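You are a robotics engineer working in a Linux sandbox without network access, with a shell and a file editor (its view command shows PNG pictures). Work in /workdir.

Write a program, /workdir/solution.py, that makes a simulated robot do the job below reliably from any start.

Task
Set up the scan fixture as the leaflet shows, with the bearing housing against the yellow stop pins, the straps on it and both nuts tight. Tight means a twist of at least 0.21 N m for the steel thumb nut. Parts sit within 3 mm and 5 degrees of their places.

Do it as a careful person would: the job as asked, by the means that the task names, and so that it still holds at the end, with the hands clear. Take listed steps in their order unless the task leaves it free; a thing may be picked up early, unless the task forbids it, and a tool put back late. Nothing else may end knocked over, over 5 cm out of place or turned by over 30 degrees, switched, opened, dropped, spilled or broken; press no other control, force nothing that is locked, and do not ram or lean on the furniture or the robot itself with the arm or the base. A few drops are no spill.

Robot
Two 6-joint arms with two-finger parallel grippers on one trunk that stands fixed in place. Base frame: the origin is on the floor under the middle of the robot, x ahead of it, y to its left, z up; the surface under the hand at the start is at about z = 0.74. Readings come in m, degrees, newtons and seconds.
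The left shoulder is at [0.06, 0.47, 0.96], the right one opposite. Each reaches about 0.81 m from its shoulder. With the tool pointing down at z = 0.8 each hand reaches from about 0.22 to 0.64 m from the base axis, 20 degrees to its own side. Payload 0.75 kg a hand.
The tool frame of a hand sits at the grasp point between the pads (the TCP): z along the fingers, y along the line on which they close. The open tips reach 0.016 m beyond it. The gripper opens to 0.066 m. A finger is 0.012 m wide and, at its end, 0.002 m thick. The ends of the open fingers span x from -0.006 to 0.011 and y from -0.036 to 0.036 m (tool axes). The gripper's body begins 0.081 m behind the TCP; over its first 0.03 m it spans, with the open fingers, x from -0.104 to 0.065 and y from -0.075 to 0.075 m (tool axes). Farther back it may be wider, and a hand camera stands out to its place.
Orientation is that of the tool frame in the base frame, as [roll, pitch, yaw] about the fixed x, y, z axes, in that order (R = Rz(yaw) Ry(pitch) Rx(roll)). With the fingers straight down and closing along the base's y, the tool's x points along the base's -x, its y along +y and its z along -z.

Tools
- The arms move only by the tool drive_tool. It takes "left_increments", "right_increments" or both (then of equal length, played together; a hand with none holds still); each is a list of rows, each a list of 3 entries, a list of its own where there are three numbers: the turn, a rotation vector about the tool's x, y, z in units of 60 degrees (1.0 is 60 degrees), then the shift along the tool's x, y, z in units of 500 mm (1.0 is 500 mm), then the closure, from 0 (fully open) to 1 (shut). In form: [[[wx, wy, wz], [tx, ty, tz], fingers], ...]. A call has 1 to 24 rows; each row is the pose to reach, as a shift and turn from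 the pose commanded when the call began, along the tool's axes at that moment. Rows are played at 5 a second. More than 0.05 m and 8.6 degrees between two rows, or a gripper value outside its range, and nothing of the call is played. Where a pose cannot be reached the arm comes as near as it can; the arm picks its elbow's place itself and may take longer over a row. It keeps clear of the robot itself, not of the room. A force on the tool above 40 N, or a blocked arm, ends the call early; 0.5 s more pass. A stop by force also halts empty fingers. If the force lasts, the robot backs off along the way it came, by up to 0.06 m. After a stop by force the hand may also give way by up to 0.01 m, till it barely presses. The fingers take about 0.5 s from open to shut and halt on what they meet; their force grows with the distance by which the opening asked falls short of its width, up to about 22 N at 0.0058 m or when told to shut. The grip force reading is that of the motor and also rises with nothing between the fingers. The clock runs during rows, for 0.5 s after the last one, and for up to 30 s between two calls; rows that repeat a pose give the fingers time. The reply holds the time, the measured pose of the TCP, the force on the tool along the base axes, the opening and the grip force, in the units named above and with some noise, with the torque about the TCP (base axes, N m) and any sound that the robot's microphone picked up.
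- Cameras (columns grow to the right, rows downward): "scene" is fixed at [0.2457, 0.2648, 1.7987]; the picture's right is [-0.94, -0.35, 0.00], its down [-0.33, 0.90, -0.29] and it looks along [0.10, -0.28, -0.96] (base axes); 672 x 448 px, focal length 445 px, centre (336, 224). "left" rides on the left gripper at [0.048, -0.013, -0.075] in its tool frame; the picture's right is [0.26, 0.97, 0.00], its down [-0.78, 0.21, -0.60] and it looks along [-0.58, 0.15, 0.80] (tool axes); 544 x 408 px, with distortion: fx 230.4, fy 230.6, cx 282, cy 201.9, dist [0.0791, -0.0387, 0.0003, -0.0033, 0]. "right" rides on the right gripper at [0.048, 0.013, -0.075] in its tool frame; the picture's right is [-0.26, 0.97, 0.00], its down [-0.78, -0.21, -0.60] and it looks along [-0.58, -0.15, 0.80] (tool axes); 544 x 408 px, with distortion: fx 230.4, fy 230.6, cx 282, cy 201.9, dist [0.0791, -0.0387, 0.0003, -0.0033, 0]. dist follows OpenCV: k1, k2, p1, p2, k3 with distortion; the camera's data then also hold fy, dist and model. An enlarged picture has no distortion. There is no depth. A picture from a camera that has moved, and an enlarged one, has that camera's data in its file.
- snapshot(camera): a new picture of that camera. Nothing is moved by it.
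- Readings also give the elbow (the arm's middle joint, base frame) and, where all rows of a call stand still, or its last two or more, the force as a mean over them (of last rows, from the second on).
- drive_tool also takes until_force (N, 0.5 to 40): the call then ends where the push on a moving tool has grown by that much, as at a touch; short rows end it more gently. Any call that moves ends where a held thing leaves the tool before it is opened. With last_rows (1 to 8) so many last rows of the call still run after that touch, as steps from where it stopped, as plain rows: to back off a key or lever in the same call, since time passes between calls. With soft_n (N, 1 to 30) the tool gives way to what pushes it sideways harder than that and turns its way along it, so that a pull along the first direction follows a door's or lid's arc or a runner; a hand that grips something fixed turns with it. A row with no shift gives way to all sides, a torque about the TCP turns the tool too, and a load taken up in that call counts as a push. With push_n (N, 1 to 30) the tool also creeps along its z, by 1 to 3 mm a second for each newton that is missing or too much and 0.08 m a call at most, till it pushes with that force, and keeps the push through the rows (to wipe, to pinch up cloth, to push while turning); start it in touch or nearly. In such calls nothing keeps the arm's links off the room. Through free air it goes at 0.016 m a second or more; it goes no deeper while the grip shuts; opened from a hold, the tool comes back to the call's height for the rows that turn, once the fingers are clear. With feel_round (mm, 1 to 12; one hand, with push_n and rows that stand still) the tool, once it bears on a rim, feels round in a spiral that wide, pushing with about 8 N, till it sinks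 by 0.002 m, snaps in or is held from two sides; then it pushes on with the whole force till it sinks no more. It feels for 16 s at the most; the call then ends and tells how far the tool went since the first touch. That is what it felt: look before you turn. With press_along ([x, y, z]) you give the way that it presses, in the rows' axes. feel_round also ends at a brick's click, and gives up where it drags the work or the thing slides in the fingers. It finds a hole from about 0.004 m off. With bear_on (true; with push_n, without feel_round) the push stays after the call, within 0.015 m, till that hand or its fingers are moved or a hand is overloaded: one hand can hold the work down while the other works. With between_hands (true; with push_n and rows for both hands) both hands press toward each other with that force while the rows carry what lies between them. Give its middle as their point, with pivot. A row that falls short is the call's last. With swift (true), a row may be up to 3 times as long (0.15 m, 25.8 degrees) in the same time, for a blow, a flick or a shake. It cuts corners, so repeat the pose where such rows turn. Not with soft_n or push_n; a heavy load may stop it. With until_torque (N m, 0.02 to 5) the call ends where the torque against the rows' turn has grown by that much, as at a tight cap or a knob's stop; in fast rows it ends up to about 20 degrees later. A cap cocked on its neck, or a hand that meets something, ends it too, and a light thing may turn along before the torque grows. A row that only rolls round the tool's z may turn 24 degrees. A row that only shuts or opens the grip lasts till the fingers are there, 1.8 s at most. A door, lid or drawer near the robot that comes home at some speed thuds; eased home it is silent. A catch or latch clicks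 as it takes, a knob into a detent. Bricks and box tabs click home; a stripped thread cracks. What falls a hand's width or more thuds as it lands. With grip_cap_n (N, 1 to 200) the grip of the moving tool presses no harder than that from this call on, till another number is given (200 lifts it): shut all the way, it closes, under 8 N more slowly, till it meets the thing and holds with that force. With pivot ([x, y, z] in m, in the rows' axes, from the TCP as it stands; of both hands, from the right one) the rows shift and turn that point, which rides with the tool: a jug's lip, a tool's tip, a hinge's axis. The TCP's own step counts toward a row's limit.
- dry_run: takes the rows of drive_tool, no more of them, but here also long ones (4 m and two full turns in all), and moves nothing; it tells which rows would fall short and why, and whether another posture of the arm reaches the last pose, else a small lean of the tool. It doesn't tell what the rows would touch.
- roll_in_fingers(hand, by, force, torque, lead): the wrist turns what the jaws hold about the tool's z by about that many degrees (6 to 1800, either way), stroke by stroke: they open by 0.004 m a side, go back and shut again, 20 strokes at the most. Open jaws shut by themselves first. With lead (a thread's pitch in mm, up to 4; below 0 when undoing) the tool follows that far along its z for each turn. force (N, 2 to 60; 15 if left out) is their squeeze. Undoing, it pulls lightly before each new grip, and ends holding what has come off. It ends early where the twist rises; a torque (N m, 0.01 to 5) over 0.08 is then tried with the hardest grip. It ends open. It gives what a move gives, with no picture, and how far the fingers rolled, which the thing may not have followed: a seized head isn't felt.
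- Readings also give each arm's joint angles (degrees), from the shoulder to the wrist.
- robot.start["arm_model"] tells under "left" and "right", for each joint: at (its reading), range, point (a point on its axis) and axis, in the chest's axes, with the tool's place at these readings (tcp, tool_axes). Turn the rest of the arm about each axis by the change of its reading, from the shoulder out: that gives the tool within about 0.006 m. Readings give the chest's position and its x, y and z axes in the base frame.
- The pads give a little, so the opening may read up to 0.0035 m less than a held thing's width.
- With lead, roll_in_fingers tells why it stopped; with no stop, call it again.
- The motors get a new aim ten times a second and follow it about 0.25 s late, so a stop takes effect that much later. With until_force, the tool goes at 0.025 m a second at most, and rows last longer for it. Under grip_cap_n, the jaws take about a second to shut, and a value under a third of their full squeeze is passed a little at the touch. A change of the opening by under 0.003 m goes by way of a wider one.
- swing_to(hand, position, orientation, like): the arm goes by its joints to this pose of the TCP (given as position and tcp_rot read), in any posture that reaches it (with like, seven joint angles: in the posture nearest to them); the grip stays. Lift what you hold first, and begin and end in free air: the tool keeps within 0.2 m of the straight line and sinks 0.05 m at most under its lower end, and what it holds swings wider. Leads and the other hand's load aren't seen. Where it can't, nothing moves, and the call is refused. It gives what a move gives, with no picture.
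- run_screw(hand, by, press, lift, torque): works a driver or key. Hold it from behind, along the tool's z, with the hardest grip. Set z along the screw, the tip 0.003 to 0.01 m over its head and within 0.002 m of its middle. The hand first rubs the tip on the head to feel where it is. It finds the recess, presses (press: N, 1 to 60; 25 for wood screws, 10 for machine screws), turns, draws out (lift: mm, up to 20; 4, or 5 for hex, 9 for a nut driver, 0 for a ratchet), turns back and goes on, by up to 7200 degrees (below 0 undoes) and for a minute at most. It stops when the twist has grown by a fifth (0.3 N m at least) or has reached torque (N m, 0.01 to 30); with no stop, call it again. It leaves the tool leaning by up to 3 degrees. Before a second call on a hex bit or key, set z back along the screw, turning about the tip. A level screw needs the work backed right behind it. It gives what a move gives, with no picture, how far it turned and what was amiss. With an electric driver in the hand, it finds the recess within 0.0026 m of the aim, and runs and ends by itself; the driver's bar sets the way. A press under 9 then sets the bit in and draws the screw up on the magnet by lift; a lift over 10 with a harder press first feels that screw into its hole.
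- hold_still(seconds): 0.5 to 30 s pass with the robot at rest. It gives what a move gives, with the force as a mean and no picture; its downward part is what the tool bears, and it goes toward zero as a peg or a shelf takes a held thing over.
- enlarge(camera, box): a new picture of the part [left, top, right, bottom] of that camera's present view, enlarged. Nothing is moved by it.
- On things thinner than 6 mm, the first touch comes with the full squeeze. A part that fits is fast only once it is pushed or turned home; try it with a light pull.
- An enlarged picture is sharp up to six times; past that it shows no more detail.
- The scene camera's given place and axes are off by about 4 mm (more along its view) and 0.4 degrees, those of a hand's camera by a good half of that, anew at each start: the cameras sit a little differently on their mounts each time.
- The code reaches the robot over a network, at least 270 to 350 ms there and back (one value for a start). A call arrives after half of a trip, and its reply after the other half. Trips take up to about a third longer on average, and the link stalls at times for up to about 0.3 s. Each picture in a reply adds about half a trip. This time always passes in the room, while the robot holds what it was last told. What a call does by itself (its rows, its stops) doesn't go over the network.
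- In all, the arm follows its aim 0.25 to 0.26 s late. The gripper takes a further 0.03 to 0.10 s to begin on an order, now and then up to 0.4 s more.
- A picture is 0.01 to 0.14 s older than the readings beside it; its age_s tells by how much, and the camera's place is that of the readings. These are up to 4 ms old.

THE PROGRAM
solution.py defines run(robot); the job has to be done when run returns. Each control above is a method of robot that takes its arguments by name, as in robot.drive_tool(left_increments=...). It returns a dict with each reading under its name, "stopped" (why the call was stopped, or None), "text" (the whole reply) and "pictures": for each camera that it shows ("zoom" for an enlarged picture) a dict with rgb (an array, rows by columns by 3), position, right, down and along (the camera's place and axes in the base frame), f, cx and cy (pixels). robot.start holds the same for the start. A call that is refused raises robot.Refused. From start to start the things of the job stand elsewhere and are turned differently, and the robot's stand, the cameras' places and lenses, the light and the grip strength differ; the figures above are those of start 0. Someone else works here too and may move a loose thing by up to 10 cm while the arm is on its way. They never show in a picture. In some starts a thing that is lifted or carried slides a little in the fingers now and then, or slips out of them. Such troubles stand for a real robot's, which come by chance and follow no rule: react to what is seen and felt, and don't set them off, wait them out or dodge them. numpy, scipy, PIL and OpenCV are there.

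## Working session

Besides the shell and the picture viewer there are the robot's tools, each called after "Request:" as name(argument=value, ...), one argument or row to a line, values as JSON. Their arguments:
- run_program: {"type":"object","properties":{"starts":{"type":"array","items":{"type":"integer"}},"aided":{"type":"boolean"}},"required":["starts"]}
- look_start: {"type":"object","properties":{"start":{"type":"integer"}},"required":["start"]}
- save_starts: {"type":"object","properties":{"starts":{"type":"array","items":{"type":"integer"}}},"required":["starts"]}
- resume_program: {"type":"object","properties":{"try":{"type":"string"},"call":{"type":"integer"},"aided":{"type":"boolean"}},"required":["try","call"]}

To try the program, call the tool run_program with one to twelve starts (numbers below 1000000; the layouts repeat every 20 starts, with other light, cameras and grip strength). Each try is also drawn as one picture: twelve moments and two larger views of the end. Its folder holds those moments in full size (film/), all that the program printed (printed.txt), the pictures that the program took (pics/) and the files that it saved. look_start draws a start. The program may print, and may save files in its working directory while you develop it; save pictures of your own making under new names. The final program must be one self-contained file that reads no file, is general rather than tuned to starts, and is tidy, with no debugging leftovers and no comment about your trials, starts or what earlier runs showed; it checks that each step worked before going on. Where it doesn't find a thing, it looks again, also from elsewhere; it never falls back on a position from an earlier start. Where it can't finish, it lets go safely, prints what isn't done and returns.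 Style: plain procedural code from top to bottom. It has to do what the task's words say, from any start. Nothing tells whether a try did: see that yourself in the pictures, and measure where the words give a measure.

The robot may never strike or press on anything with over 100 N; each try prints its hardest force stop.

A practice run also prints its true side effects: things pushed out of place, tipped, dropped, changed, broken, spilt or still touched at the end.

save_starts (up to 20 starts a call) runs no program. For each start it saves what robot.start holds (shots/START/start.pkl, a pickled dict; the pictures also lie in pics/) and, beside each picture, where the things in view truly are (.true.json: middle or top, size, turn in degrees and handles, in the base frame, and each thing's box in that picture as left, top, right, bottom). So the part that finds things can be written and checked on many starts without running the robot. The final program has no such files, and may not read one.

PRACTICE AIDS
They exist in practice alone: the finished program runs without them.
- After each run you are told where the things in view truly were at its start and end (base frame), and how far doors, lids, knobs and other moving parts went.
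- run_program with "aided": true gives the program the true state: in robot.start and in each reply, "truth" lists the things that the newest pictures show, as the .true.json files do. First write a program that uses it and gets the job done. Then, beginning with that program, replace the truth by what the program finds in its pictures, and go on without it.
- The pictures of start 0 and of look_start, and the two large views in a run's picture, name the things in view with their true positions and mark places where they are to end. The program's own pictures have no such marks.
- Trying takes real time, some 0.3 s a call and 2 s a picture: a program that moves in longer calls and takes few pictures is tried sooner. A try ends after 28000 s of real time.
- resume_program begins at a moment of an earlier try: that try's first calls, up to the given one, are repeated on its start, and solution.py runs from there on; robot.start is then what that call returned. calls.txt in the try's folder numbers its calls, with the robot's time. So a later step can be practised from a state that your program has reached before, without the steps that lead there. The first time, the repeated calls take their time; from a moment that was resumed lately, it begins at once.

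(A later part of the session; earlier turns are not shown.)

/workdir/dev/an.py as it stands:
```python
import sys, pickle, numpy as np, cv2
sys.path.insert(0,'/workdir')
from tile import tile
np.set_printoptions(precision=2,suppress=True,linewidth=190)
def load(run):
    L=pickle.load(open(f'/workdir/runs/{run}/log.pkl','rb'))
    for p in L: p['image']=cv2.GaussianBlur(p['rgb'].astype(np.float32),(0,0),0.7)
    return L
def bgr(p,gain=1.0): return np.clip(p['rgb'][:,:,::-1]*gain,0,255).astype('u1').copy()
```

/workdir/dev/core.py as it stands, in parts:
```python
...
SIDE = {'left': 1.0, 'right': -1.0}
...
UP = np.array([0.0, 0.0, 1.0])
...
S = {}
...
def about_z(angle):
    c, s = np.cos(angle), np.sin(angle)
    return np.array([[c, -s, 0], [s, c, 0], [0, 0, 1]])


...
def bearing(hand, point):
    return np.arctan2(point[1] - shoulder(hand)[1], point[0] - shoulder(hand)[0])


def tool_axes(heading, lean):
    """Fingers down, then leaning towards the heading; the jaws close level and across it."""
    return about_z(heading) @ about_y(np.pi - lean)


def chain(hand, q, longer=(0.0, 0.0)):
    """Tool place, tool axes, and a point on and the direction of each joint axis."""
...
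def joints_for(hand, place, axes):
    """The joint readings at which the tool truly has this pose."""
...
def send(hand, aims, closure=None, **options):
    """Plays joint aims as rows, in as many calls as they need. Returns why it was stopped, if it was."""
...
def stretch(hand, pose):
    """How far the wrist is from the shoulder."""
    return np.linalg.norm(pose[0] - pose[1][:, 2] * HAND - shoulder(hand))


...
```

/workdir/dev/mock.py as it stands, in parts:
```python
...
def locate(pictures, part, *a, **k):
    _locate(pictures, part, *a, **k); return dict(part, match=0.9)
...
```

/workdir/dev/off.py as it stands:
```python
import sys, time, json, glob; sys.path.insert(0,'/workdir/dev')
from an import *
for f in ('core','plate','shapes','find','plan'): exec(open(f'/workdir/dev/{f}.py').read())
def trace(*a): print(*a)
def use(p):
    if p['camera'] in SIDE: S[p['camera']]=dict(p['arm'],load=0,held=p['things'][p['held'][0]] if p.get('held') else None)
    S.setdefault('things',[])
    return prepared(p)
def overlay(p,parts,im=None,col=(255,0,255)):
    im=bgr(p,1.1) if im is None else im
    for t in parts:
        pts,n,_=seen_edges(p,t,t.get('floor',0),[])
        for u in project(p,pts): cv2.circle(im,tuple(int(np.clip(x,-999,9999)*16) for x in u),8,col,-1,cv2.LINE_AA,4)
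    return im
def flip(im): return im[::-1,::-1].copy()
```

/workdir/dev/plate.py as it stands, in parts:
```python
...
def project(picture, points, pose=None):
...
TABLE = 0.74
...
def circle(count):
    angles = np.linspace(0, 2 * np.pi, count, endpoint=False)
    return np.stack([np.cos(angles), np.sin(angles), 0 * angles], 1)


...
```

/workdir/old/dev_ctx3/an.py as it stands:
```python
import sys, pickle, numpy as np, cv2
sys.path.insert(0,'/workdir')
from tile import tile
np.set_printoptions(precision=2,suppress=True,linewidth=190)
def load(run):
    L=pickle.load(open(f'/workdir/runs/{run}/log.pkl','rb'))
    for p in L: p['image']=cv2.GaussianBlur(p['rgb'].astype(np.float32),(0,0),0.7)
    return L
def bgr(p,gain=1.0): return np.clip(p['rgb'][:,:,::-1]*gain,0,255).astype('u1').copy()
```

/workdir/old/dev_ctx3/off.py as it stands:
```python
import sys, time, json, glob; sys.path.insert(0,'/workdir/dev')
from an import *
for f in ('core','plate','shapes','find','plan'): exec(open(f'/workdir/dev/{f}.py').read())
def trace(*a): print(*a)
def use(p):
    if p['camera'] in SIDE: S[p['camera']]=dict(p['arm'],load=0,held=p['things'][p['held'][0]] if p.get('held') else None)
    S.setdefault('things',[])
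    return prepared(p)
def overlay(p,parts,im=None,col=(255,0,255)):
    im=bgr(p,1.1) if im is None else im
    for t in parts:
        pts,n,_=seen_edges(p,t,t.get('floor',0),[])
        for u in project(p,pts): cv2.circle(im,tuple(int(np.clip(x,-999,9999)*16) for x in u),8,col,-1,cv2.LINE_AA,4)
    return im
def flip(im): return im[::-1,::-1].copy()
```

```bash
cd /workdir; for s in 7 11 28 29 32 36; do echo == $s; awk '/checkpoint .*nut/{f=1} /checkpoint .*post/{f=0} f' runs/018_start$s/trace.txt | grep "bite\|stroke\|take\|TROU" | sed 's/  */ /g' | awk '/stroke/{printf "%s%s%s%s|", $6,$7" ",$8" ",$9" "$10; next} {print ""; print}' | grep -v '^$' | cut -c1-260; done
```

```text
== 7
1120.0 take right nut lean 0 at [ 489.01 -411.95 739.99] moved [-0.38 0.48 -0.01] 0.66
1152.7 take left nut lean 3 at [379.57 -0.48 740.01] moved [-0.03 1.07 -0.02] 0.66
[-0.43-0.97 18.98]  |[-0.2-1.09 19.02]  |[0.31 -1.25 19.08] |[-0.24-1.17 21.61]  |[-0.75-0.66 20.62]  |[-0.01-1.01 20.82]  |[0.91 -0.06 19.76] |
1285.7 bite [0. 0.14 0.14 0.1 0.11 0.12 0.11 0.12] [-4.28 -0.34 21.57] [1.3, 0.1, 0.1] []
[0.74 -0.35 23.91] |
1323.6 bite [0. 0.17 0.15 0.19 0.26 0.42 0.32 0.24] [-7.66 -0.48 20.84] [4.2, -2.9, 4.5] []
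1335.7 bite [0. 0.18 0.22 0.09 0.7 ] [-7.16 -0.28 23.18] [-3.2, 0.7, 3.2] []
1350.1 take right nut lean 3 at [ 497. -326.22 739.98] moved [ 0.7 -0.1 0.03] 0.76
[-0.80.15 21.8 ] |[-0.551.36 20.91]  |[-0.74-0.25 21.71]  |[-1.-0.52 22.09]  |[-0.690.48 18.21]  |[-0.89-0.01 21.2 ] |[-0.91-0.27 21.6 ] |[0.5 0.06 23.58] |
1505.5 bite [0. 0.16 0.19] [-7.82 -0.24 20.71] [4.3, 3.9, 1.0] []
[4.54 0.37 21.49] |
1541.9 bite [0. 0.08 0.5 ] [-5.43 -0.18 21.14] [-7.7, -7.2, 0.4] []
1548.9 bite [0. 0.04 0.51] [-5.75 -0.02 21.05] [4.2, 2.8, 1.3] []
== 11
 696.5 take right nut lean 0 at [ 512.97 -257.01 740.02] moved [-0.68 0.54 0.01] 0.72
 735.4 take left nut lean 3 at [391.79 94.45 740. ] moved [ 0.26 0.58 -0.01] 0.68
[-0.831.31 25.85]  |[0.23 0.37 19.76] |[0.27 0.6 20.84] |[-0.770.51 20.87]  |[0.54 0.44 21.54] |[-0.230.52 21.75]  |[0.13 0.35 20.43] |[0.33 0.43 20.85] |[0.66 0.5 22.44] |
 897.1 bite [0. 0.3 0.34 0.4 0.49] [-6.41 0.52 23.3 ] [4.5, -2.6, 0.0] []
 905.4 bite [0. 0.27 0.08 0.53] [-6.33 0.56 24.18] [-7.6, 5.7, -0.8] []
 919.9 take right nut lean 3 at [ 626.57 -409.42 740. ] moved [-0.87 0.99 0.01] 0.66
[-0.51-2.15 17.64]  |[0.28 0.86 24.8 ]|[-0.28-0.6 22.22]  |[-0.3-0.07 20.7 ] |[-0.050.4 20.35]  |[-0.24-0.6 21.72]  |[0.03 0.07 20.11] |[-0.88-1.56 19.71]  |
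1067.0 bite [0. 0.15 0.3 0.38 0.44 0.51] [-7.16 -0. 20.68] [-5.4, -4.9, -0.1] []
1081.7 bite [0. 0.26 0.32 0.32 0.28 0.53] [-6.92 0.17 23.31] [-11.3, -10.4, 1.1] []
== 28
 943.2 take right nut lean 0 at [ 562.52 -435.7 739.99] moved [-1.11 -0.27 -0.02] 0.71
 974.1 take left nut lean 3 at [380.66 0.83 740.01] moved [-0.12 0.85 -0.01] 0.69
[1.05 0.32 20.34] |[-0.410.21 21.74]  |[0.18 0.12 20.82] |[1.16 0.14 22.18] |[0.14 0.23 21.53] |[0.03 0.33 21.44] |[0.43 0.22 19.71] |[-1.011.54 22.67]  |
1115.0 bite [0. 0.17 0.24 0.36 0.43 0.48] [-7.92 -0.77 20.94] [-13.0, 10.9, -0.3] []
1130.2 bite [0. 0.16 0.17 0.21 0.32 0.53] [-8.84 -0.3 20.44] [-13.9, 12.5, -0.7] []
1144.4 take right nut lean 3 at [ 523.39 -253.9 739.99] moved [-0.87 0.39 -0.02] 0.63
[-0.71.64 23.48]  |[-0.571.32 18.08]  |[-0.730.17 19.31]  |[-0.720.59 22.32]  |[-0.850.44 22.11]  |[-0.680.36 22.42]  |[-0.391.55 21.79]  |[-0.080.39 22.21]  |
1289.1 bite [0. 0.24 0.44] [-7.74 -0.14 19.9 ] [-11.5, -8.9, -0.2] []
1298.4 bite [0. 0.25 0.29 0.38 0.6 ] [-7.32 -0.23 20.88] [1.1, -0.5, 0.1] []
== 29
 961.2 take right nut lean 0 at [ 498.87 -279.32 740. ] moved [-0.16 -0.08 0.01] 0.74
 992.3 take left nut lean 3 at [381.62 0.25 740.02] moved [0.35 0.65 0. ] 0.65
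[-0.430.48 23.87]  |[0.56 0.51 21.74] |[0.54 0.7 22.37] |[-1.250.62 22.36]  |[0.65 0.42 22.37] |[-1.610.5 21.83]  |[0.93 0.53 21.08] |[-0.15-0.48 23.42]  |
1134.3 bite [0. 0.33 0.21 0.34 0.43 0.49] [-5.68 0.26 21.27] [2.1, -2.4, -0.9] []
1148.1 bite [0. 0.39 0.34 0.38 0.54] [-6.74 0.25 22.8 ] [3.0, -1.8, 3.3] []
1162.4 take right nut lean 3 at [ 507.37 -420.14 740. ] moved [ 0.06 -0.32 0. ] 0.72
[0.82 0.05 24.33] |[0.47 -1.2 20.61] |[0.85 -0.19 22.05] |[0.56 -0.39 20.95] |[0.38 -1.07 21.9 ]|[0.35 -1.96 20.63] |[0.33 -1.34 21.16] |[0.15 1.37 21.48] |
1309.4 bite [0. 0.34 0.34 0.2 0.33 0.49] [-7.15 0.26 22.58] [-10.9, -9.3, 0.4] []
1319.2 bite [0. 0.14 0.54] [-5.69 0.23 23.12] [1.4, 1.0, 0.4] []
== 32
 999.3 take right nut lean 0 at [ 508.4 -233.23 739.98] moved [ 0.07 -0.1 -0.03] 0.7
1031.1 take left nut lean 3 at [379.81 0.75 740.01] moved [0.47 0.52 0. ] 0.68
[-0.20.98 20.36]  |[1.72 1.02 20.73] |[1.19 1.11 19.94] |[1.76 0.9 20.74] |[-0.10.8 20.82]  |[0.25 1.04 19.46] |[-0.421.16 20.72]  |[0.01 0.33 21.48] |
1171.0 bite [0. 0.36 0.41 0.53] [-7.17 -0.44 23.03] [-1.9, 2.7, 2.2] []
1186.6 bite [0. 0.34 0.36 0.57] [-7.95 -0.53 22.11] [-5.7, 5.3, 0.4] []
1201.1 take right nut lean 3 at [ 564.12 -343.13 739.98] moved [ 0.09 -0.84 -0.02] 0.69
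[0.2 -1.02 22.44] |[0.21 0.02 19.42] |[0.25 -0.32 21.44] |[0.37 -0.2 19.94] |[0.21 -0.64 19.25] |[0.25 -0.41 19.75] |[0.39 0.43 19.54] |[-0.140.31 19.85]  |
1342.8 bite [0. 0.23 0.27 0.3 0.33 0.45] [-5.94 -0.29 23.13] [-7.9, -6.4, 0.1] []
1355.4 bite [0. 0.44 0.33 0.22 0.26 0.51] [-7. -0.09 22.33] [10.5, 8.3, -0.5] []
== 36
1016.3 take right nut lean 0 at [ 588.54 -322.69 740.01] moved [-0.22 -0.04 0.01] 0.67
1047.3 take left nut lean 3 at [380.7 0.54 740.02] moved [0.07 0.79 0.01] 0.72
[-0.280.72 22.51]  |[-0.440.48 20.18]  |[0.55 0.41 21.77] |[0.24 0.42 19.9 ]|[0.2 0.29 21.39] |[-0.150.42 21.1 ] |[-0.450.64 20.12]  |
1193.0 bite [0. 0.13 0.1 0.12 0.12 0.13 0.12 0.14] [-4.33 0.92 21.37] [3.7, -3.6, -0.3] []
[0.57 0.62 22.08] |
1230.5 bite [0. 0.19 0.12 0.37 0.22 0.23 0.44 0.37] [-8.38 0.67 20.59] [-0.5, 1.3, 3.4] []
1242.8 bite [0. 0.12 0.32 0.21 0.24] [-8.89 0.76 21.5 ] [-8.3, 7.6, 0.3] []
1259.6 bite [0. 0.06 0.28 0.18 0.26 0.33] [-9.29 0.69 18.57] [-0.3, 0.4, 3.5] []
1274.1 bite [0. 0.28 0.31 0.14 0.33 0.35 0.16 0.35] [-7.51 0.8 22.43] [0.9, -0.3, 3.5] []
1281.0 bite [0. 0.43 0.58] [-6.06 0.7 22.66] [-4.5, 3.7, 0.8] []
1295.5 take right nut lean 3 at [ 517.04 -405.87 740. ] moved [ 0.04 -0.34 0. ] 0.7
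[0.43 -1. 18.81] |[0.73 -0.79 19.49] |[0.61 -0.7 21.42] |[0.69 -0.21 18.6 ]|[0.42 -0.92 18.8 ]|[0.32 -1.5 19.72] |[0.53 -0.67 20.91] |[-3.25-1.58 21.89]  |
1459.5 bite [0. 0.36 0.19 0.46] [-5.71 0.3 23.32] [5.0, 5.0, 0.1] []
1469.4 bite [0. 0.29 0.36 0.54] [-6.69 0.4 20.18] [-5.0, -5.1, 0.9] []
```

```bash
cd /workdir; ls runs/018_start13; head -5 runs/018_start13/calls.txt; grep -c . runs/018_start13/calls.txt; grep -i "short\|reach" runs/018_*/calls.txt | head; python - <<'E'
import pickle, numpy as np, glob
exec(open('/workdir/dev/off.py').read())
for run in sorted(glob.glob('/workdir/runs/018_*')):
    K=pickle.load(open(run+'/ckpt.pkl','rb'))
    S.clear(); S.update(K[-1]['state'])
    out=[]
    for hand in SIDE:
        for place,lean in (((0.52,0.1*SIDE[hand],0.832),0),((0.52,-0.1*SIDE[hand],0.81),45),((0.6,0,0.8),35),((0.62,0.35*SIDE[hand],0.77),0),((0.38,0,0.76),0)):
            place=np.array(place); pose=place,tool_axes(bearing(hand,place),np.radians(lean))
            q=joints_for(hand,*pose)
            out.append((stretch(hand,chain(hand,q)[:2])-stretch(hand,pose))*1000)
    C=pickle.load(open(run+'/calls.pkl','rb'))
    print(run[-8:],np.round(out,1),'min aim q3',[round(min(np.degrees(c['aim'][2]) for c in C if c['hand']==h),1) for h in SIDE],'min q3',[round(min(np.degrees(c['q'][2]) for c in C if c['hand']==h),1) for h in SIDE])
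import pprint; st=pickle.load(open('shots/0/start.pkl','rb')); pprint.pprint(st['arm_model']['left'],compact=True,width=200)
E
```

```text
calls.pkl
calls.txt
ckpt.pkl
film
film.png
log.pkl
pics
printed.txt
solution.py
trace.txt
1 1.3 s drive_tool
2 2.3 s swing_to
3 5.6 s drive_tool
4 5.9 s enlarge
5 7.5 s drive_tool
817
8_start1 [ 3.3  3.4  3.7  4.2  1.1 -4.8 -3.9 -4.6 -6.3 -3.4] min aim q3 [np.float64(26.5), np.float64(33.0)] min q3 [np.float64(25.8), np.float64(30.0)]
_start10 [-2.8 -2.5 -2.7 -2.4 -2.7 -2.1 -0.2 -1.2 -2.7 -0.7] min aim q3 [np.float64(29.7), np.float64(23.5)] min q3 [np.float64(31.1), np.float64(23.1)]
_start11 [-1.7 -0.2 -0.8 -2.4 -1.1  1.   1.8  1.5 -0.9  1.7] min aim q3 [np.float64(28.5), np.float64(25.0)] min q3 [np.float64(30.3), np.float64(25.0)]
_start13 [-2.7 -1.1 -1.9 -4.1 -1.4  4.8  4.3  3.7  6.1  2.4] min aim q3 [np.float64(26.7), np.float64(15.3)] min q3 [np.float64(26.8), np.float64(20.3)]
_start28 [-4.2 -2.6 -3.7 -5.9 -2.3 -6.8 -4.8 -5.8 -7.  -5.3] min aim q3 [np.float64(29.6), np.float64(32.0)] min q3 [np.float64(29.1), np.float64(34.1)]
_start29 [-0.5  0.1 -0.2 -0.8 -0.4 -0.3 -0.6 -0.3  0.3 -0.5] min aim q3 [np.float64(26.2), np.float64(26.2)] min q3 [np.float64(27.1), np.float64(26.9)]
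8_start3 [-5.9 -5.5 -5.7 -5.2 -5.4  7.5  7.8  3.7  8.8  5.9] min aim q3 [np.float64(36.5), np.float64(15.5)] min q3 [np.float64(38.0), np.float64(17.8)]
_start32 [-2.6 -1.4 -1.9 -2.5 -2.1  2.5  1.8  2.9  3.4  0.5] min aim q3 [np.float64(29.3), np.float64(15.6)] min q3 [np.float64(31.7), np.float64(17.1)]
_start36 [-2.6 -1.4 -2.5 -4.4 -0.5 -0.8  0.7 -0.4 -1.5  1. ] min aim q3 [np.float64(30.0), np.float64(23.1)] min q3 [np.float64(30.6), np.float64(20.4)]
8_start5 [ 2.1  2.5  2.9  3.5  1.  -1.  -0.7 -0.5 -0.2 -1.6] min aim q3 [np.float64(30.2), np.float64(30.1)] min q3 [np.float64(29.9), np.float64(30.8)]
8_start6 [ -9.3  -6.4  -8.  -11.2  -6.9   0.    0.6   0.5  -0.1   0.4] min aim q3 [np.float64(39.9), np.float64(29.2)] min q3 [np.float64(40.4), np.float64(30.4)]
8_start7 [ -7.9  -4.9  -6.4 -10.6  -5.7  -1.7  -1.8  -1.6  -0.8  -2.6] min aim q3 [np.float64(32.3), np.float64(24.8)] min q3 [np.float64(33.6), np.float64(25.6)]
{'at': [52.45, 19.81, 0.0, 77.49, 0.02, 84.02, 52.17],
 'axis': [[0.0, 0.0, -1.0], [0.7928, 0.6095, 0.0], [0.0, 0.0, 0.0], [0.7928, 0.6095, 0.0], [-0.6045, 0.7864, 0.127], [0.7928, 0.6095, -0.0003], [0.0142, -0.018, 0.9997]],
 'point': [[0.06, 0.47, -0.048], [0.06, 0.47, 0.0], [0.06, 0.47, 0.0], [0.1561, 0.345, 0.2621], [0.277, 0.1877, 0.2367], [0.3375, 0.1091, 0.224], [0.336, 0.1109, 0.1193]],
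 'range': [[-175.0, 175.0], [-104.0, 70.0], [0.0, 0.0], [2.0, 178.0], [-175.0, 175.0], [-105.0, 126.0], [-175.0, 175.0]],
 'slides': [False, False, False, False, False, False, False],
 'tcp': [0.3347, 0.1127, 0.0243],
 'tool_axes': [[-0.9999, 0.004, 0.0135], [0.0042, 0.9998, 0.018], [-0.0134, 0.018, -0.9997]]}
```

```bash
cd /workdir; python - <<'E'
import pickle, numpy as np, glob
np.set_printoptions(precision=1,suppress=True,linewidth=190)
for run in sorted(glob.glob('/workdir/runs/018_*')):
    C=pickle.load(open(run+'/calls.pkl','rb'))
    for h in ('left','right'):
        A=np.degrees([c['aim'] for c in C if c['hand']==h]); Q=np.degrees([c['q'] for c in C if c['hand']==h]); T=np.array([c['t'] for c in C if c['hand']==h])
        d=np.abs(Q-A)[:,2]
        print(run[-8:],h[0],'max aim q2 %.1f q2 %.1f'%(A[:,1].max(),Q[:,1].max()),'n(aim q2>68)',(A[:,1]>68).sum(),'n(|dq3|>4)',(d>4).sum(),T[d>4][[0,-1]] if (d>4).any() else '', 'q5 range',A[:,4].min().round(),A[:,4].max().round())
C=pickle.load(open('runs/018_start13/calls.pkl','rb'))
for c in C:
    if 674<c['t']<725 or 1255<c['t']<1292: print(round(c['t'],1),np.degrees(c['aim']),np.degrees(c['q']-c['aim']),np.degrees(c['bias']),c['force'],round(c['opening']*1000,1))
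E
```

```text
8_start1 l max aim q2 58.9 q2 61.3 n(aim q2>68) 0 n(|dq3|>4) 0  q5 range 26.0 103.0
8_start1 r max aim q2 66.2 q2 67.4 n(aim q2>68) 0 n(|dq3|>4) 0  q5 range 16.0 99.0
_start10 l max aim q2 67.0 q2 67.5 n(aim q2>68) 0 n(|dq3|>4) 0  q5 range 25.0 100.0
_start10 r max aim q2 72.4 q2 71.3 n(aim q2>68) 16 n(|dq3|>4) 11 [ 833.2 1204.4] q5 range 24.0 105.0
_start11 l max aim q2 67.0 q2 67.5 n(aim q2>68) 0 n(|dq3|>4) 0  q5 range 20.0 100.0
_start11 r max aim q2 70.8 q2 70.3 n(aim q2>68) 7 n(|dq3|>4) 0  q5 range 18.0 106.0
_start13 l max aim q2 65.5 q2 65.8 n(aim q2>68) 0 n(|dq3|>4) 0  q5 range 22.0 99.0
_start13 r max aim q2 75.8 q2 71.2 n(aim q2>68) 77 n(|dq3|>4) 153 [ 466.4 1459.2] q5 range 25.0 105.0
_start28 l max aim q2 70.3 q2 70.9 n(aim q2>68) 4 n(|dq3|>4) 0  q5 range 23.0 102.0
_start28 r max aim q2 66.8 q2 67.3 n(aim q2>68) 0 n(|dq3|>4) 0  q5 range 23.0 98.0
_start29 l max aim q2 66.1 q2 67.4 n(aim q2>68) 0 n(|dq3|>4) 0  q5 range 26.0 100.0
_start29 r max aim q2 67.5 q2 67.6 n(aim q2>68) 0 n(|dq3|>4) 0  q5 range 24.0 102.0
8_start3 l max aim q2 54.0 q2 55.3 n(aim q2>68) 0 n(|dq3|>4) 0  q5 range 22.0 98.0
8_start3 r max aim q2 75.5 q2 71.2 n(aim q2>68) 26 n(|dq3|>4) 20 [511.2 759.1] q5 range 28.0 108.0
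_start32 l max aim q2 66.6 q2 66.8 n(aim q2>68) 0 n(|dq3|>4) 0  q5 range 24.0 99.0
_start32 r max aim q2 68.7 q2 68.9 n(aim q2>68) 3 n(|dq3|>4) 0  q5 range 24.0 103.0
_start36 l max aim q2 66.8 q2 67.0 n(aim q2>68) 0 n(|dq3|>4) 0  q5 range 20.0 99.0
_start36 r max aim q2 68.6 q2 69.1 n(aim q2>68) 11 n(|dq3|>4) 0  q5 range 16.0 102.0
8_start5 l max aim q2 68.9 q2 69.4 n(aim q2>68) 1 n(|dq3|>4) 0  q5 range 25.0 103.0
8_start5 r max aim q2 68.7 q2 69.2 n(aim q2>68) 1 n(|dq3|>4) 0  q5 range 9.0 102.0
8_start6 l max aim q2 64.6 q2 65.3 n(aim q2>68) 0 n(|dq3|>4) 0  q5 range 19.0 94.0
8_start6 r max aim q2 65.4 q2 67.0 n(aim q2>68) 0 n(|dq3|>4) 0  q5 range 12.0 102.0
8_start7 l max aim q2 65.1 q2 65.4 n(aim q2>68) 0 n(|dq3|>4) 0  q5 range 19.0 97.0
8_start7 r max aim q2 66.9 q2 67.9 n(aim q2>68) 0 n(|dq3|>4) 0  q5 range 25.0 106.0
675.8 [ 14.   60.7  54.   52.7  45.6 -81.2] [-0.2  0.8  2.   1.1 -0.9 -1.6] [-0.2 -0.7  0.7  0.7 -0.3 -0.7] [11.7, 3.2, -3.9] 22.6
680.0 [ 45.6  67.8  22.7  24.3  50.  -33. ] [ 0.1 -0.5  4.9  0.7 -2.  -1.5] [-0.2 -0.7  0.7  0.7 -0.3 -0.7] [12.2, 12.4, -2.3] 22.6
683.1 [ 45.5  70.3  19.6  23.1  51.4 -32. ] [-0.2 -2.5  7.3  0.9 -2.8 -1.9] [-0.1 -0.7  0.7  0.7 -0.5 -0.7] [-4.5, -4.5, 0.7] 22.6
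684.7 [ 45.8  70.3  19.6  23.1  51.5 -32. ] [-0.  -1.5  4.7  0.4 -1.5 -1.2] [-0.1 -0.7  0.7  0.7 -0.7 -0.7] [-11.6, -11.9, 0.6] 22.6
686.3 [ 45.5  70.3  19.6  23.3  51.5 -32. ] [ 0.2 -1.8  6.3  0.9 -2.7 -1.6] [-0.1 -0.7  0.7  0.6 -0.7 -0.7] [4.0, 3.3, 0.1] 22.6
689.1 [ 45.3  71.4  20.2  23.3  50.8 -32.4] [ 0.4 -3.   6.9  1.5 -4.2 -2. ] [-0.  -0.7  0.7  0.7 -0.7 -0.7] [3.9, 5.7, 3.6] 22.6
690.8 [ 45.5  70.3  19.6  23.1  51.5 -32. ] [ 0.3 -1.8  6.7  0.7 -3.4 -1.6] [-0.  -0.7  0.7  0.7 -0.7 -0.7] [9.0, 8.8, -1.2] 22.6
692.4 [ 45.4  70.3  19.6  23.1  51.5 -32. ] [ 0.3 -2.   7.   0.6 -3.2 -1.6] [ 0.  -0.7  0.7  0.7 -0.7 -0.7] [-5.8, -5.0, -0.3] 22.6
694.1 [ 45.4  70.3  19.6  23.2  51.5 -32. ] [ 0.3 -2.2  7.3  0.8 -3.5 -1.7] [ 0.1 -0.7  0.7  0.7 -0.7 -0.7] [5.8, 7.5, -0.6] 22.6
696.8 [ 45.2  71.4  20.2  23.6  50.8 -32.4] [ 0.5 -3.2  6.9  0.8 -3.3 -1.5] [ 0.1 -0.7  0.7  0.7 -0.7 -0.7] [-12.4, -9.9, 5.2] 22.6
698.6 [ 45.4  70.3  19.3  23.   51.8 -31.9] [ 0.3 -1.8  6.3  0.5 -2.5 -1.4] [ 0.1 -0.7  0.7  0.7 -0.7 -0.7] [-6.4, -6.4, -0.2] 22.6
701.2 [ 45.3  71.5  17.   22.6  53.2 -31.6] [ 0.2 -3.1  8.9  1.1 -4.  -1.9] [ 0.1 -0.7  0.7  0.7 -0.7 -0.7] [-6.1, -5.2, 0.5] 22.6
702.9 [ 45.5  71.5  17.   22.6  53.2 -31.6] [ 0.  -2.7  8.6  0.9 -4.  -1.8] [ 0.1 -0.7  0.7  0.7 -0.7 -0.7] [5.6, 5.9, -0.5] 22.6
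704.6 [ 45.5  71.5  17.   22.6  53.2 -31.6] [ 0.  -2.6  8.3  1.1 -3.7 -1.9] [ 0.1 -0.7  0.7  0.7 -0.7 -0.7] [-3.2, -1.0, 0.6] 22.6
707.3 [ 45.6  72.5  18.   22.9  52.3 -32.1] [-0.1 -3.2  6.8  1.  -3.2 -1.7] [ 0.1 -0.7  0.7  0.7 -0.7 -0.7] [-7.3, -7.2, 4.4] 22.6
708.9 [ 45.3  72.3  15.5  22.4  53.9 -31.4] [ 0.2 -2.9  9.   1.2 -4.1 -2.2] [ 0.1 -0.7  0.7  0.7 -0.7 -0.7] [1.4, 2.6, -0.8] 22.6
710.5 [ 45.3  72.3  15.5  22.4  53.9 -31.4] [ 0.2 -3.4 10.1  1.4 -4.8 -2.5] [ 0.1 -0.7  0.7  0.7 -0.7 -0.7] [10.1, 9.7, -1.6] 22.6
712.3 [ 45.3  72.3  15.5  22.4  53.9 -31.4] [ 0.2 -3.6 10.5  1.4 -5.2 -2.5] [ 0.1 -0.7  0.7  0.7 -0.7 -0.7] [7.1, 7.0, -1.7] 22.6
714.9 [ 45.2  73.8  15.4  22.5  53.6 -31.5] [ 0.2 -4.2  9.   1.5 -4.3 -2.4] [ 0.1 -0.7  0.7  0.7 -0.7 -0.7] [-1.2, -1.0, 5.1] 22.6
716.5 [ 45.6  70.3  19.4  22.9  52.  -32.1] [-0.2 -1.3  5.4  0.6 -2.3 -1.4] [ 0.1 -0.7  0.7  0.7 -0.7 -0.7] [1.1, 0.0, -0.1] 22.6
718.3 [ 45.7  70.3  19.4  23.   52.  -32.1] [-0.2 -2.1  7.4  1.2 -3.8 -2.2] [ 0.1 -0.7  0.7  0.7 -0.7 -0.7] [12.7, 10.8, 0.3] 22.6
720.0 [ 45.7  70.3  19.4  22.9  52.  -32.1] [-0.1 -1.5  5.4  0.4 -1.9 -1.3] [ 0.  -0.7  0.7  0.7 -0.7 -0.7] [-10.0, -9.5, 0.9] 22.6
722.8 [ 45.6  71.4  20.1  23.5  51.3 -32.8] [ 0.  -2.2  5.   0.4 -2.6 -0.9] [ 0.  -0.7  0.7  0.6 -0.7 -0.7] [-9.1, -9.1, 3.5] 22.6
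724.6 [ 45.4  71.5  16.7  22.6  53.5 -31.5] [ 0.2 -2.3  8.1  1.  -3.9 -1.8] [ 0.  -0.7  0.7  0.6 -0.7 -0.7] [8.4, 8.1, -1.1] 22.6
1255.4 [ -0.9  28.8 101.4   1.4  48.6  -0.1] [-0.2  0.2  1.3  0.4 -1.2 -0.6] [ 0.  -0.7  0.7  0.1 -0.7 -0.1] [1.9, 0.3, 1.3] 42.7
1258.5 [ -0.6  33.1 102.1   1.3  43.5   0.3] [-0.4  0.6  1.   0.6 -0.6 -0.8] [-0.1 -0.7  0.7  0.2 -0.7 -0.3] [-3.5, -0.7, 0.6] 42.7
1259.9 [ -0.5  32.4 102.    1.2  43.5   0.4] [-0.4  1.   1.1  0.6 -1.3 -0.6] [-0.1 -0.5  0.7  0.3 -0.7 -0.4] [1.9, -0.5, -3.3] 42.7
1261.3 [ -0.4  32.4 102.    1.2  43.6   0.5] [-0.4  1.   1.1  0.8 -0.8 -0.9] [-0.2 -0.5  0.7  0.4 -0.7 -0.4] [-1.7, 0.5, -0.9] 42.7
1263.1 [ -0.4  32.4 102.    1.2  43.6   0.5] [-0.4  1.   1.1  1.  -1.1 -0.9] [-0.2 -0.5  0.7  0.5 -0.7 -0.5] [0.5, -0.7, 0.0] 26.4
1264.9 [ -0.7  30.9 101.9   1.7  44.8   0.2] [-0.2  1.   1.1  0.8 -1.  -0.5] [-0.2 -0.5  0.7  0.5 -0.7 -0.5] [0.9, 0.3, -1.8] 26.4
1269.3 [38.  56.5 33.6  1.5 87.8 -0.2] [ 0.2 -1.1  4.4 -0.  -2.  -0.2] [-0.2 -0.5  0.7  0.5 -0.7 -0.5] [-11.8, -8.8, -1.0] 26.4
1273.0 [37.6 56.1 37.4  1.7 84.2 -0.3] [-0.  -0.3  3.1  0.  -1.6 -0.2] [-0.1 -0.6  0.7  0.3 -0.7 -0.5] [2.4, 2.1, -0.2] 26.4
1274.4 [37.8 56.1 37.1  1.8 84.3 -0.3] [-0.2 -0.4  3.5 -0.2 -1.9 -0.1] [-0.1 -0.7  0.7  0.3 -0.7 -0.4] [7.8, 6.0, -0.2] 26.4
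1275.8 [37.9 56.1 37.1  1.9 84.3 -0.4] [-0.3 -0.3  3.4 -0.  -1.5 -0.1] [-0.1 -0.7  0.7  0.1 -0.7 -0.4] [-9.4, -6.7, -0.4] 26.4
1278.4 [38.  57.1 37.8  2.  83.1 -0.5] [-0.2 -1.4  4.  -0.  -2.4  0. ] [-0.1 -0.7  0.7  0.1 -0.7 -0.3] [2.0, 1.0, 1.3] 26.4
1280.9 [37.8 54.9 40.5  1.8 81.4 -0.2] [-0.1  0.8  2.3 -0.1 -1.2 -0.3] [-0.1 -0.7  0.7  0.1 -0.7 -0.3] [13.1, 10.1, -0.5] 41.6
1282.6 [38.  63.3 26.3  1.4 91.5 -0.1] [-0.2 -1.3  4.7 -0.1 -2.2 -0.2] [-0.1 -0.7  0.7  0.1 -0.7 -0.3] [-9.5, -8.0, -0.1] 41.6
1285.2 [  38.    63.3   26.3    1.4   91.5 -149. ] [-0.2 -1.4  5.  -0.2 -2.9  0.2] [-0.1 -0.7  0.7  0.1 -0.7 -0.3] [3.8, 2.9, -0.3] 41.6
1287.1 [  38.    64.5   23.9    1.5   92.8 -149.1] [-0.2 -2.1  6.9 -0.2 -4.   0.2] [-0.1 -0.7  0.7  0.1 -0.7 -0.3] [10.2, 6.3, 3.2] 41.7
1288.7 [  38.    64.5   23.9    1.5   92.8 -149.3] [-0.2 -2.   6.3 -0.2 -3.3  0.3] [-0.1 -0.7  0.7  0.1 -0.7 -0.2] [-9.6, -6.7, -1.2] 41.6
1290.3 [  38.    64.5   23.9    1.6   92.8 -149.4] [-0.2 -2.2  6.7 -0.1 -3.4  0.1] [-0.2 -0.7  0.7 -0.  -0.7 -0.1] [-9.0, -8.3, -0.6] 41.6
```

```bash
cd /workdir
cat > /tmp/a.py <<'E'
exec(open('/workdir/dev/off.py').read())
ims=[]
for s in (36,):
    L=[p for p in load(f'018_start{s}') if p['tag']=='housing' and p['camera']=='left']
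    i=[k for k,p in enumerate(L) if p['held']][0]
    p=use(L[i-1]); S['things']=[]
    h=[t for t in L[i]['things'] if t['kind']=='housing'][0]
    h=[t for t in L[i-1]['things'] if t['kind']=='housing'][0]
    h=locate([p],h,[0.003,0.003,0.0005,1e-6,1e-6,0.05],TABLE)
    print(h['pose'][0],h['match'])
    im=cv2.resize(bgr(p,1.4),None,fx=3,fy=3,interpolation=cv2.INTER_CUBIC)
    def dot(P,col):
        for u in project(p,h['pose'][0]+np.array(P)/1000@h['pose'][1].T): cv2.circle(im,tuple(int(((x+0.5)*3-0.5)*16) for x in u),20,col,-1,cv2.LINE_AA,4)
    for r,z,col in ((21.5,41,(255,0,255)),(16,41,(255,0,255)),(23,39.5,(0,255,0)),(23,5.3,(0,255,0))): dot(circle(40)*r+UP*z,col)
    for k in range(4):
        R=about_z(np.pi/4+k*np.pi/2)
        for w in (-2.5,2.5):
            dot(np.linspace([23,w,22],[70,w,5.3],15)@R.T,(0,255,255))
        dot((circle(12)*4+[85,0,5.3])@R.T,(255,255,0))
    cv2.imwrite('/tmp/h.png',flip(im))
E
python /tmp/a.py
```

```text
[0.6  0.3  0.74] 0.6754716981132075
```

View /tmp/h.png

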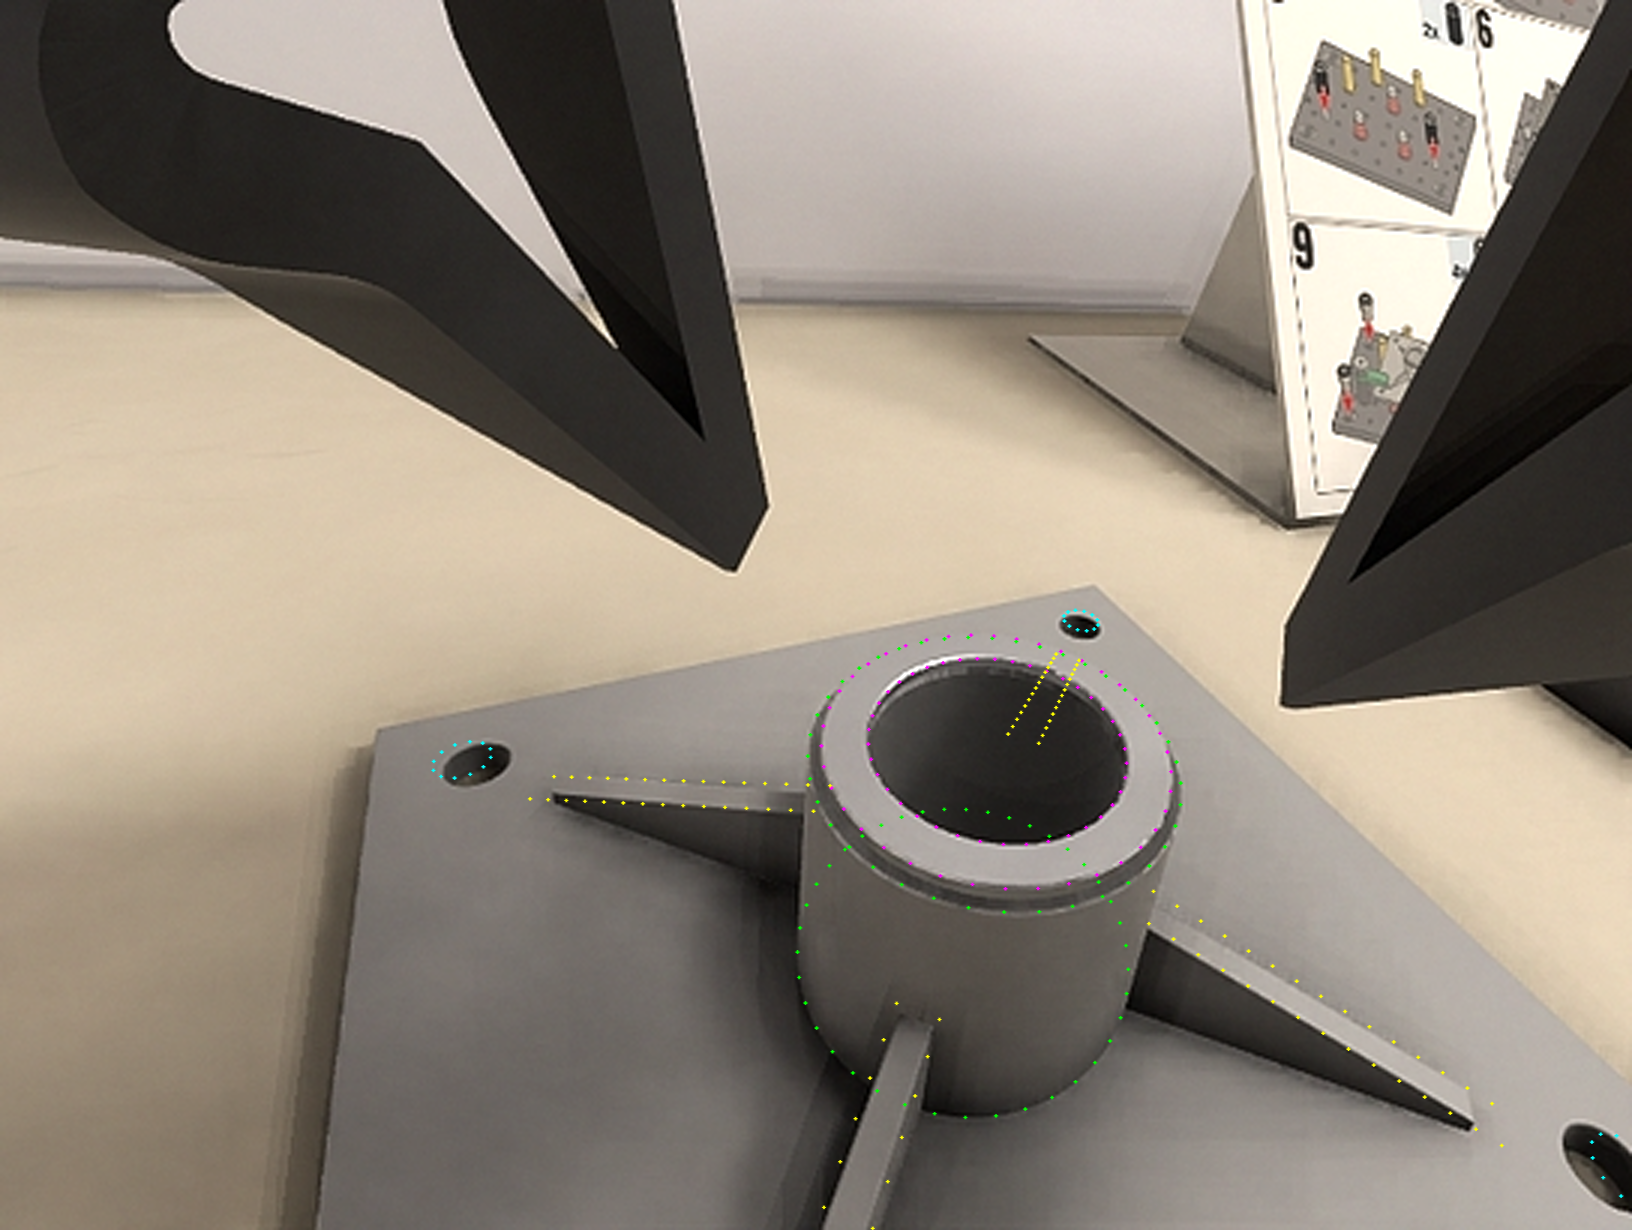

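```bash
cd /workdir; awk '/checkpoint .*housing/{f=1} /hop/{f=0} f' runs/018_start32/trace.txt | sed 's/  */ /g' | cut -c1-200; tail -32 runs/018_start36/trace.txt | sed 's/  */ /g' | cut -c1-260 | grep -v "miss\|in hand"; python - <<'E'
import pickle, numpy as np, glob
exec(open('/workdir/dev/off.py').read())
C=pickle.load(open('runs/018_start32/calls.pkl','rb'))
for c in C:
    if 622<c['t']<650: print(round(c['t'],1),c['hand'],chain(c['hand'],c['aim'])[0]*1000,chain(c['hand'],c['q'])[0]*1000,np.degrees(c['q']),c['force'],round(c['opening']*1000,1))
E
```

```text
 606.5 == checkpoint 11 (11, 'housing') call 309
 615.6 not there housing
 619.3 found housing [697.53 235.17 739.99] 0.75
 625.3 take left housing lean 30 at [697.53 235.17 739.99] moved [ 0.25 -0.17 -0.02] 0.66
 628.6 miss [0.45 0.2 1.56]
 630.0 miss [0.57 0.08 1.25]
 631.6 miss [-0.49 -0.09 1.71]
 633.3 miss [-0.96 0.42 -1.73]
 636.6 shut 45.3
 640.1 stopped left stopped in row 5 (left hand): the force on the tool passed its limit at 40 N (the readings are from after the stop); the commanded pose is now the measured one
 647.0 in hand [0.63 0.12 0.46] [-0.16 0.18 -0.08] 0.62
 647.0 in hand [0.85 0.17 0.39] [-0.12 0.1 0.06] 0.64
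 647.0 in hand [0.87 0.19 0.38] [-0.12 0.1 0.06] 0.63
 647.0 in hand [-2.9 0.54 2.11] [0.09 0.89 1.15] 0.56
 653.4 down [ 0.48 -0.37 1.71]
 ~~~~^^^^^^^^^^^^^^^^
 File "solution.py", line 1733, in main
 else: fit(kind, seat)
 ~~~^^^^^^^^^^^^
 File "solution.py", line 1611, in fit
 set_down(hand, end, put_axes)
 ~~~~~~~~^^^^^^^^^^^^^^^^^^^^^
 File "solution.py", line 1436, in set_down
 insert(hand, end, like)
 ~~~~~~^^^^^^^^^^^^^^^^^
 File "solution.py", line 1380, in insert
 if thread(hand, seat, like, shift):
 ~~~~~~^^^^^^^^^^^^^^^^^^^^^^^^^
 File "solution.py", line 1358, in thread
 move(hand, raised(pose, 0.004), 0.003, learn=0.3)
 ~~~~^^^^^^^^^^^^^^^^^^^^^^^^^^^^^^^^^^^^^^^^^^^^^
 File "solution.py", line 280, in move
 return follow(hand, way(hand, (pose, step)), **options)
 File "solution.py", line 221, in follow
 stopped = send(hand, aims, closure, **options)
 File "solution.py", line 192, in send
 reply = S['robot'].drive_tool(**{hand + '_increments': rows}, **options)
 File "solution.py", line 1657, in call
 return getattr(self.robot, name)(**k)
 ~~~~~~~~~~~~~~~~~~~~~~~~~^^^^^
 return self._answer()
 ~~~~~~~~~~~~^^
Refused: row 10 steps farther than a row can; nothing moved
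1949.2 wall 2877.3364884853363 cpu 64.715904606
625.3 left [701.93 238.48 835.02] [697.38 239.1  815.22] [ 15.97  60.93  42.19  17.84  49.67 -30.08] [7.5, -1.8, -0.5] 65.5
628.6 left [702.76 237.03 800.61] [697.13 239.92 782.32] [ 15.98  63.84  42.77  18.44  46.37 -31.28] [-5.5, 1.7, 0.2] 65.5
630.0 left [702.74 237.11 800.36] [697.26 239.82 782.01] [ 15.99  63.83  42.88  18.51  46.17 -31.37] [-5.5, 1.3, 0.3] 65.5
631.6 left [702.92 237.03 800.69] [696.18 239.57 782.49] [ 15.98  63.89  42.54  18.53  46.93 -31.19] [-9.5, 3.6, 1.4] 65.5
633.3 left [702.87 237.16 800.88] [695.73 240.13 779.02] [ 16.02  63.92  43.16  18.42  46.16 -30.98] [-3.7, 0.8, 1.2] 65.5
634.8 left [704.53 236.84 804.86] [697.76 239.31 782.62] [ 15.99  63.91  42.65  18.63  46.24 -31.39] [9.4, -2.6, -0.7] 65.5
636.6 left [704.53 236.84 804.86] [697.76 239.52 782.52] [ 15.98  63.91  42.66  18.59  46.24 -31.38] [5.5, -1.4, -0.4] 45.3
638.3 left [708.03 235.94 825.1 ] [695.67 239.61 786.41] [ 16.    63.18  43.25  18.54  46.76 -31.1 ] [-5.6, 0.8, -5.5] 45.3
640.1 left [557.5   -7.15 898.53] [686.06 242.91 800.81] [ 15.98  62.33  40.79  16.51  54.08 -28.08] [1.6, -1.0, -1.7] 45.3
642.4 left [690.52 240.   936.58] [681.69 243.5  885.31] [ 15.95  57.43  33.91  14.84  66.58 -24.75] [-5.4, 1.5, -7.1] 45.3
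647.0 left [557.5   -7.15 898.53] [548.21  -5.48 867.52] [44.22 57.33 38.5   0.1  54.66  5.33] [-5.2, 6.8, -4.4] 45.3
649.9 left [561.84  -4.83 897.18] [555.46  -0.95 858.61] [43.72 57.12 41.07 -0.78 50.97  6.01] [12.4, -12.3, -5.2] 45.3
```

```bash
cd /workdir; cat > /tmp/a.py <<'E'
exec(open('/workdir/dev/off.py').read())
L=[p for p in load('018_start32') if 614<p['t']<648]
print([(round(p['t']),p['camera']) for p in L])
for p in L:
    print(round(p['t']),[(t['name'],t['centre'],t['yaw'],t.get('tilt'),t['size']) for t in p['truth'] if 'housing' in t['name'] or 'leaf' in t['name']])
ims=[cv2.resize(flip(bgr(p,1.2)),(544,408)) for p in [L[0],L[4],L[5]]]
cv2.imwrite('/tmp/h.png',np.hstack(ims))
E
python /tmp/a.py; cat runs/018_start32/printed.txt | tail -5
```

```text
[(616, 'left'), (619, 'left'), (619, 'left'), (619, 'left'), (619, 'left'), (625, 'left'), (647, 'left')]
616 [('bearing housing', [0.696, 0.235, 0.76], -90.0, 0, [0.144, 0.144, 0.04])]
619 [('bearing housing', [0.696, 0.235, 0.76], -90.0, 0, [0.144, 0.144, 0.04])]
619 [('bearing housing', [0.696, 0.235, 0.76], -90.0, 0, [0.144, 0.144, 0.04])]
619 [('bearing housing', [0.696, 0.235, 0.76], -90.0, 0, [0.144, 0.144, 0.04])]
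619 [('bearing housing', [0.696, 0.235, 0.76], -90.0, 0, [0.144, 0.144, 0.04])]
625 [('bearing housing', [0.696, 0.235, 0.76], -90.0, 0, [0.144, 0.144, 0.04])]
647 [('bearing housing', [0.547, -0.009, 0.846], -91.0, 1, [0.144, 0.144, 0.04])]
```

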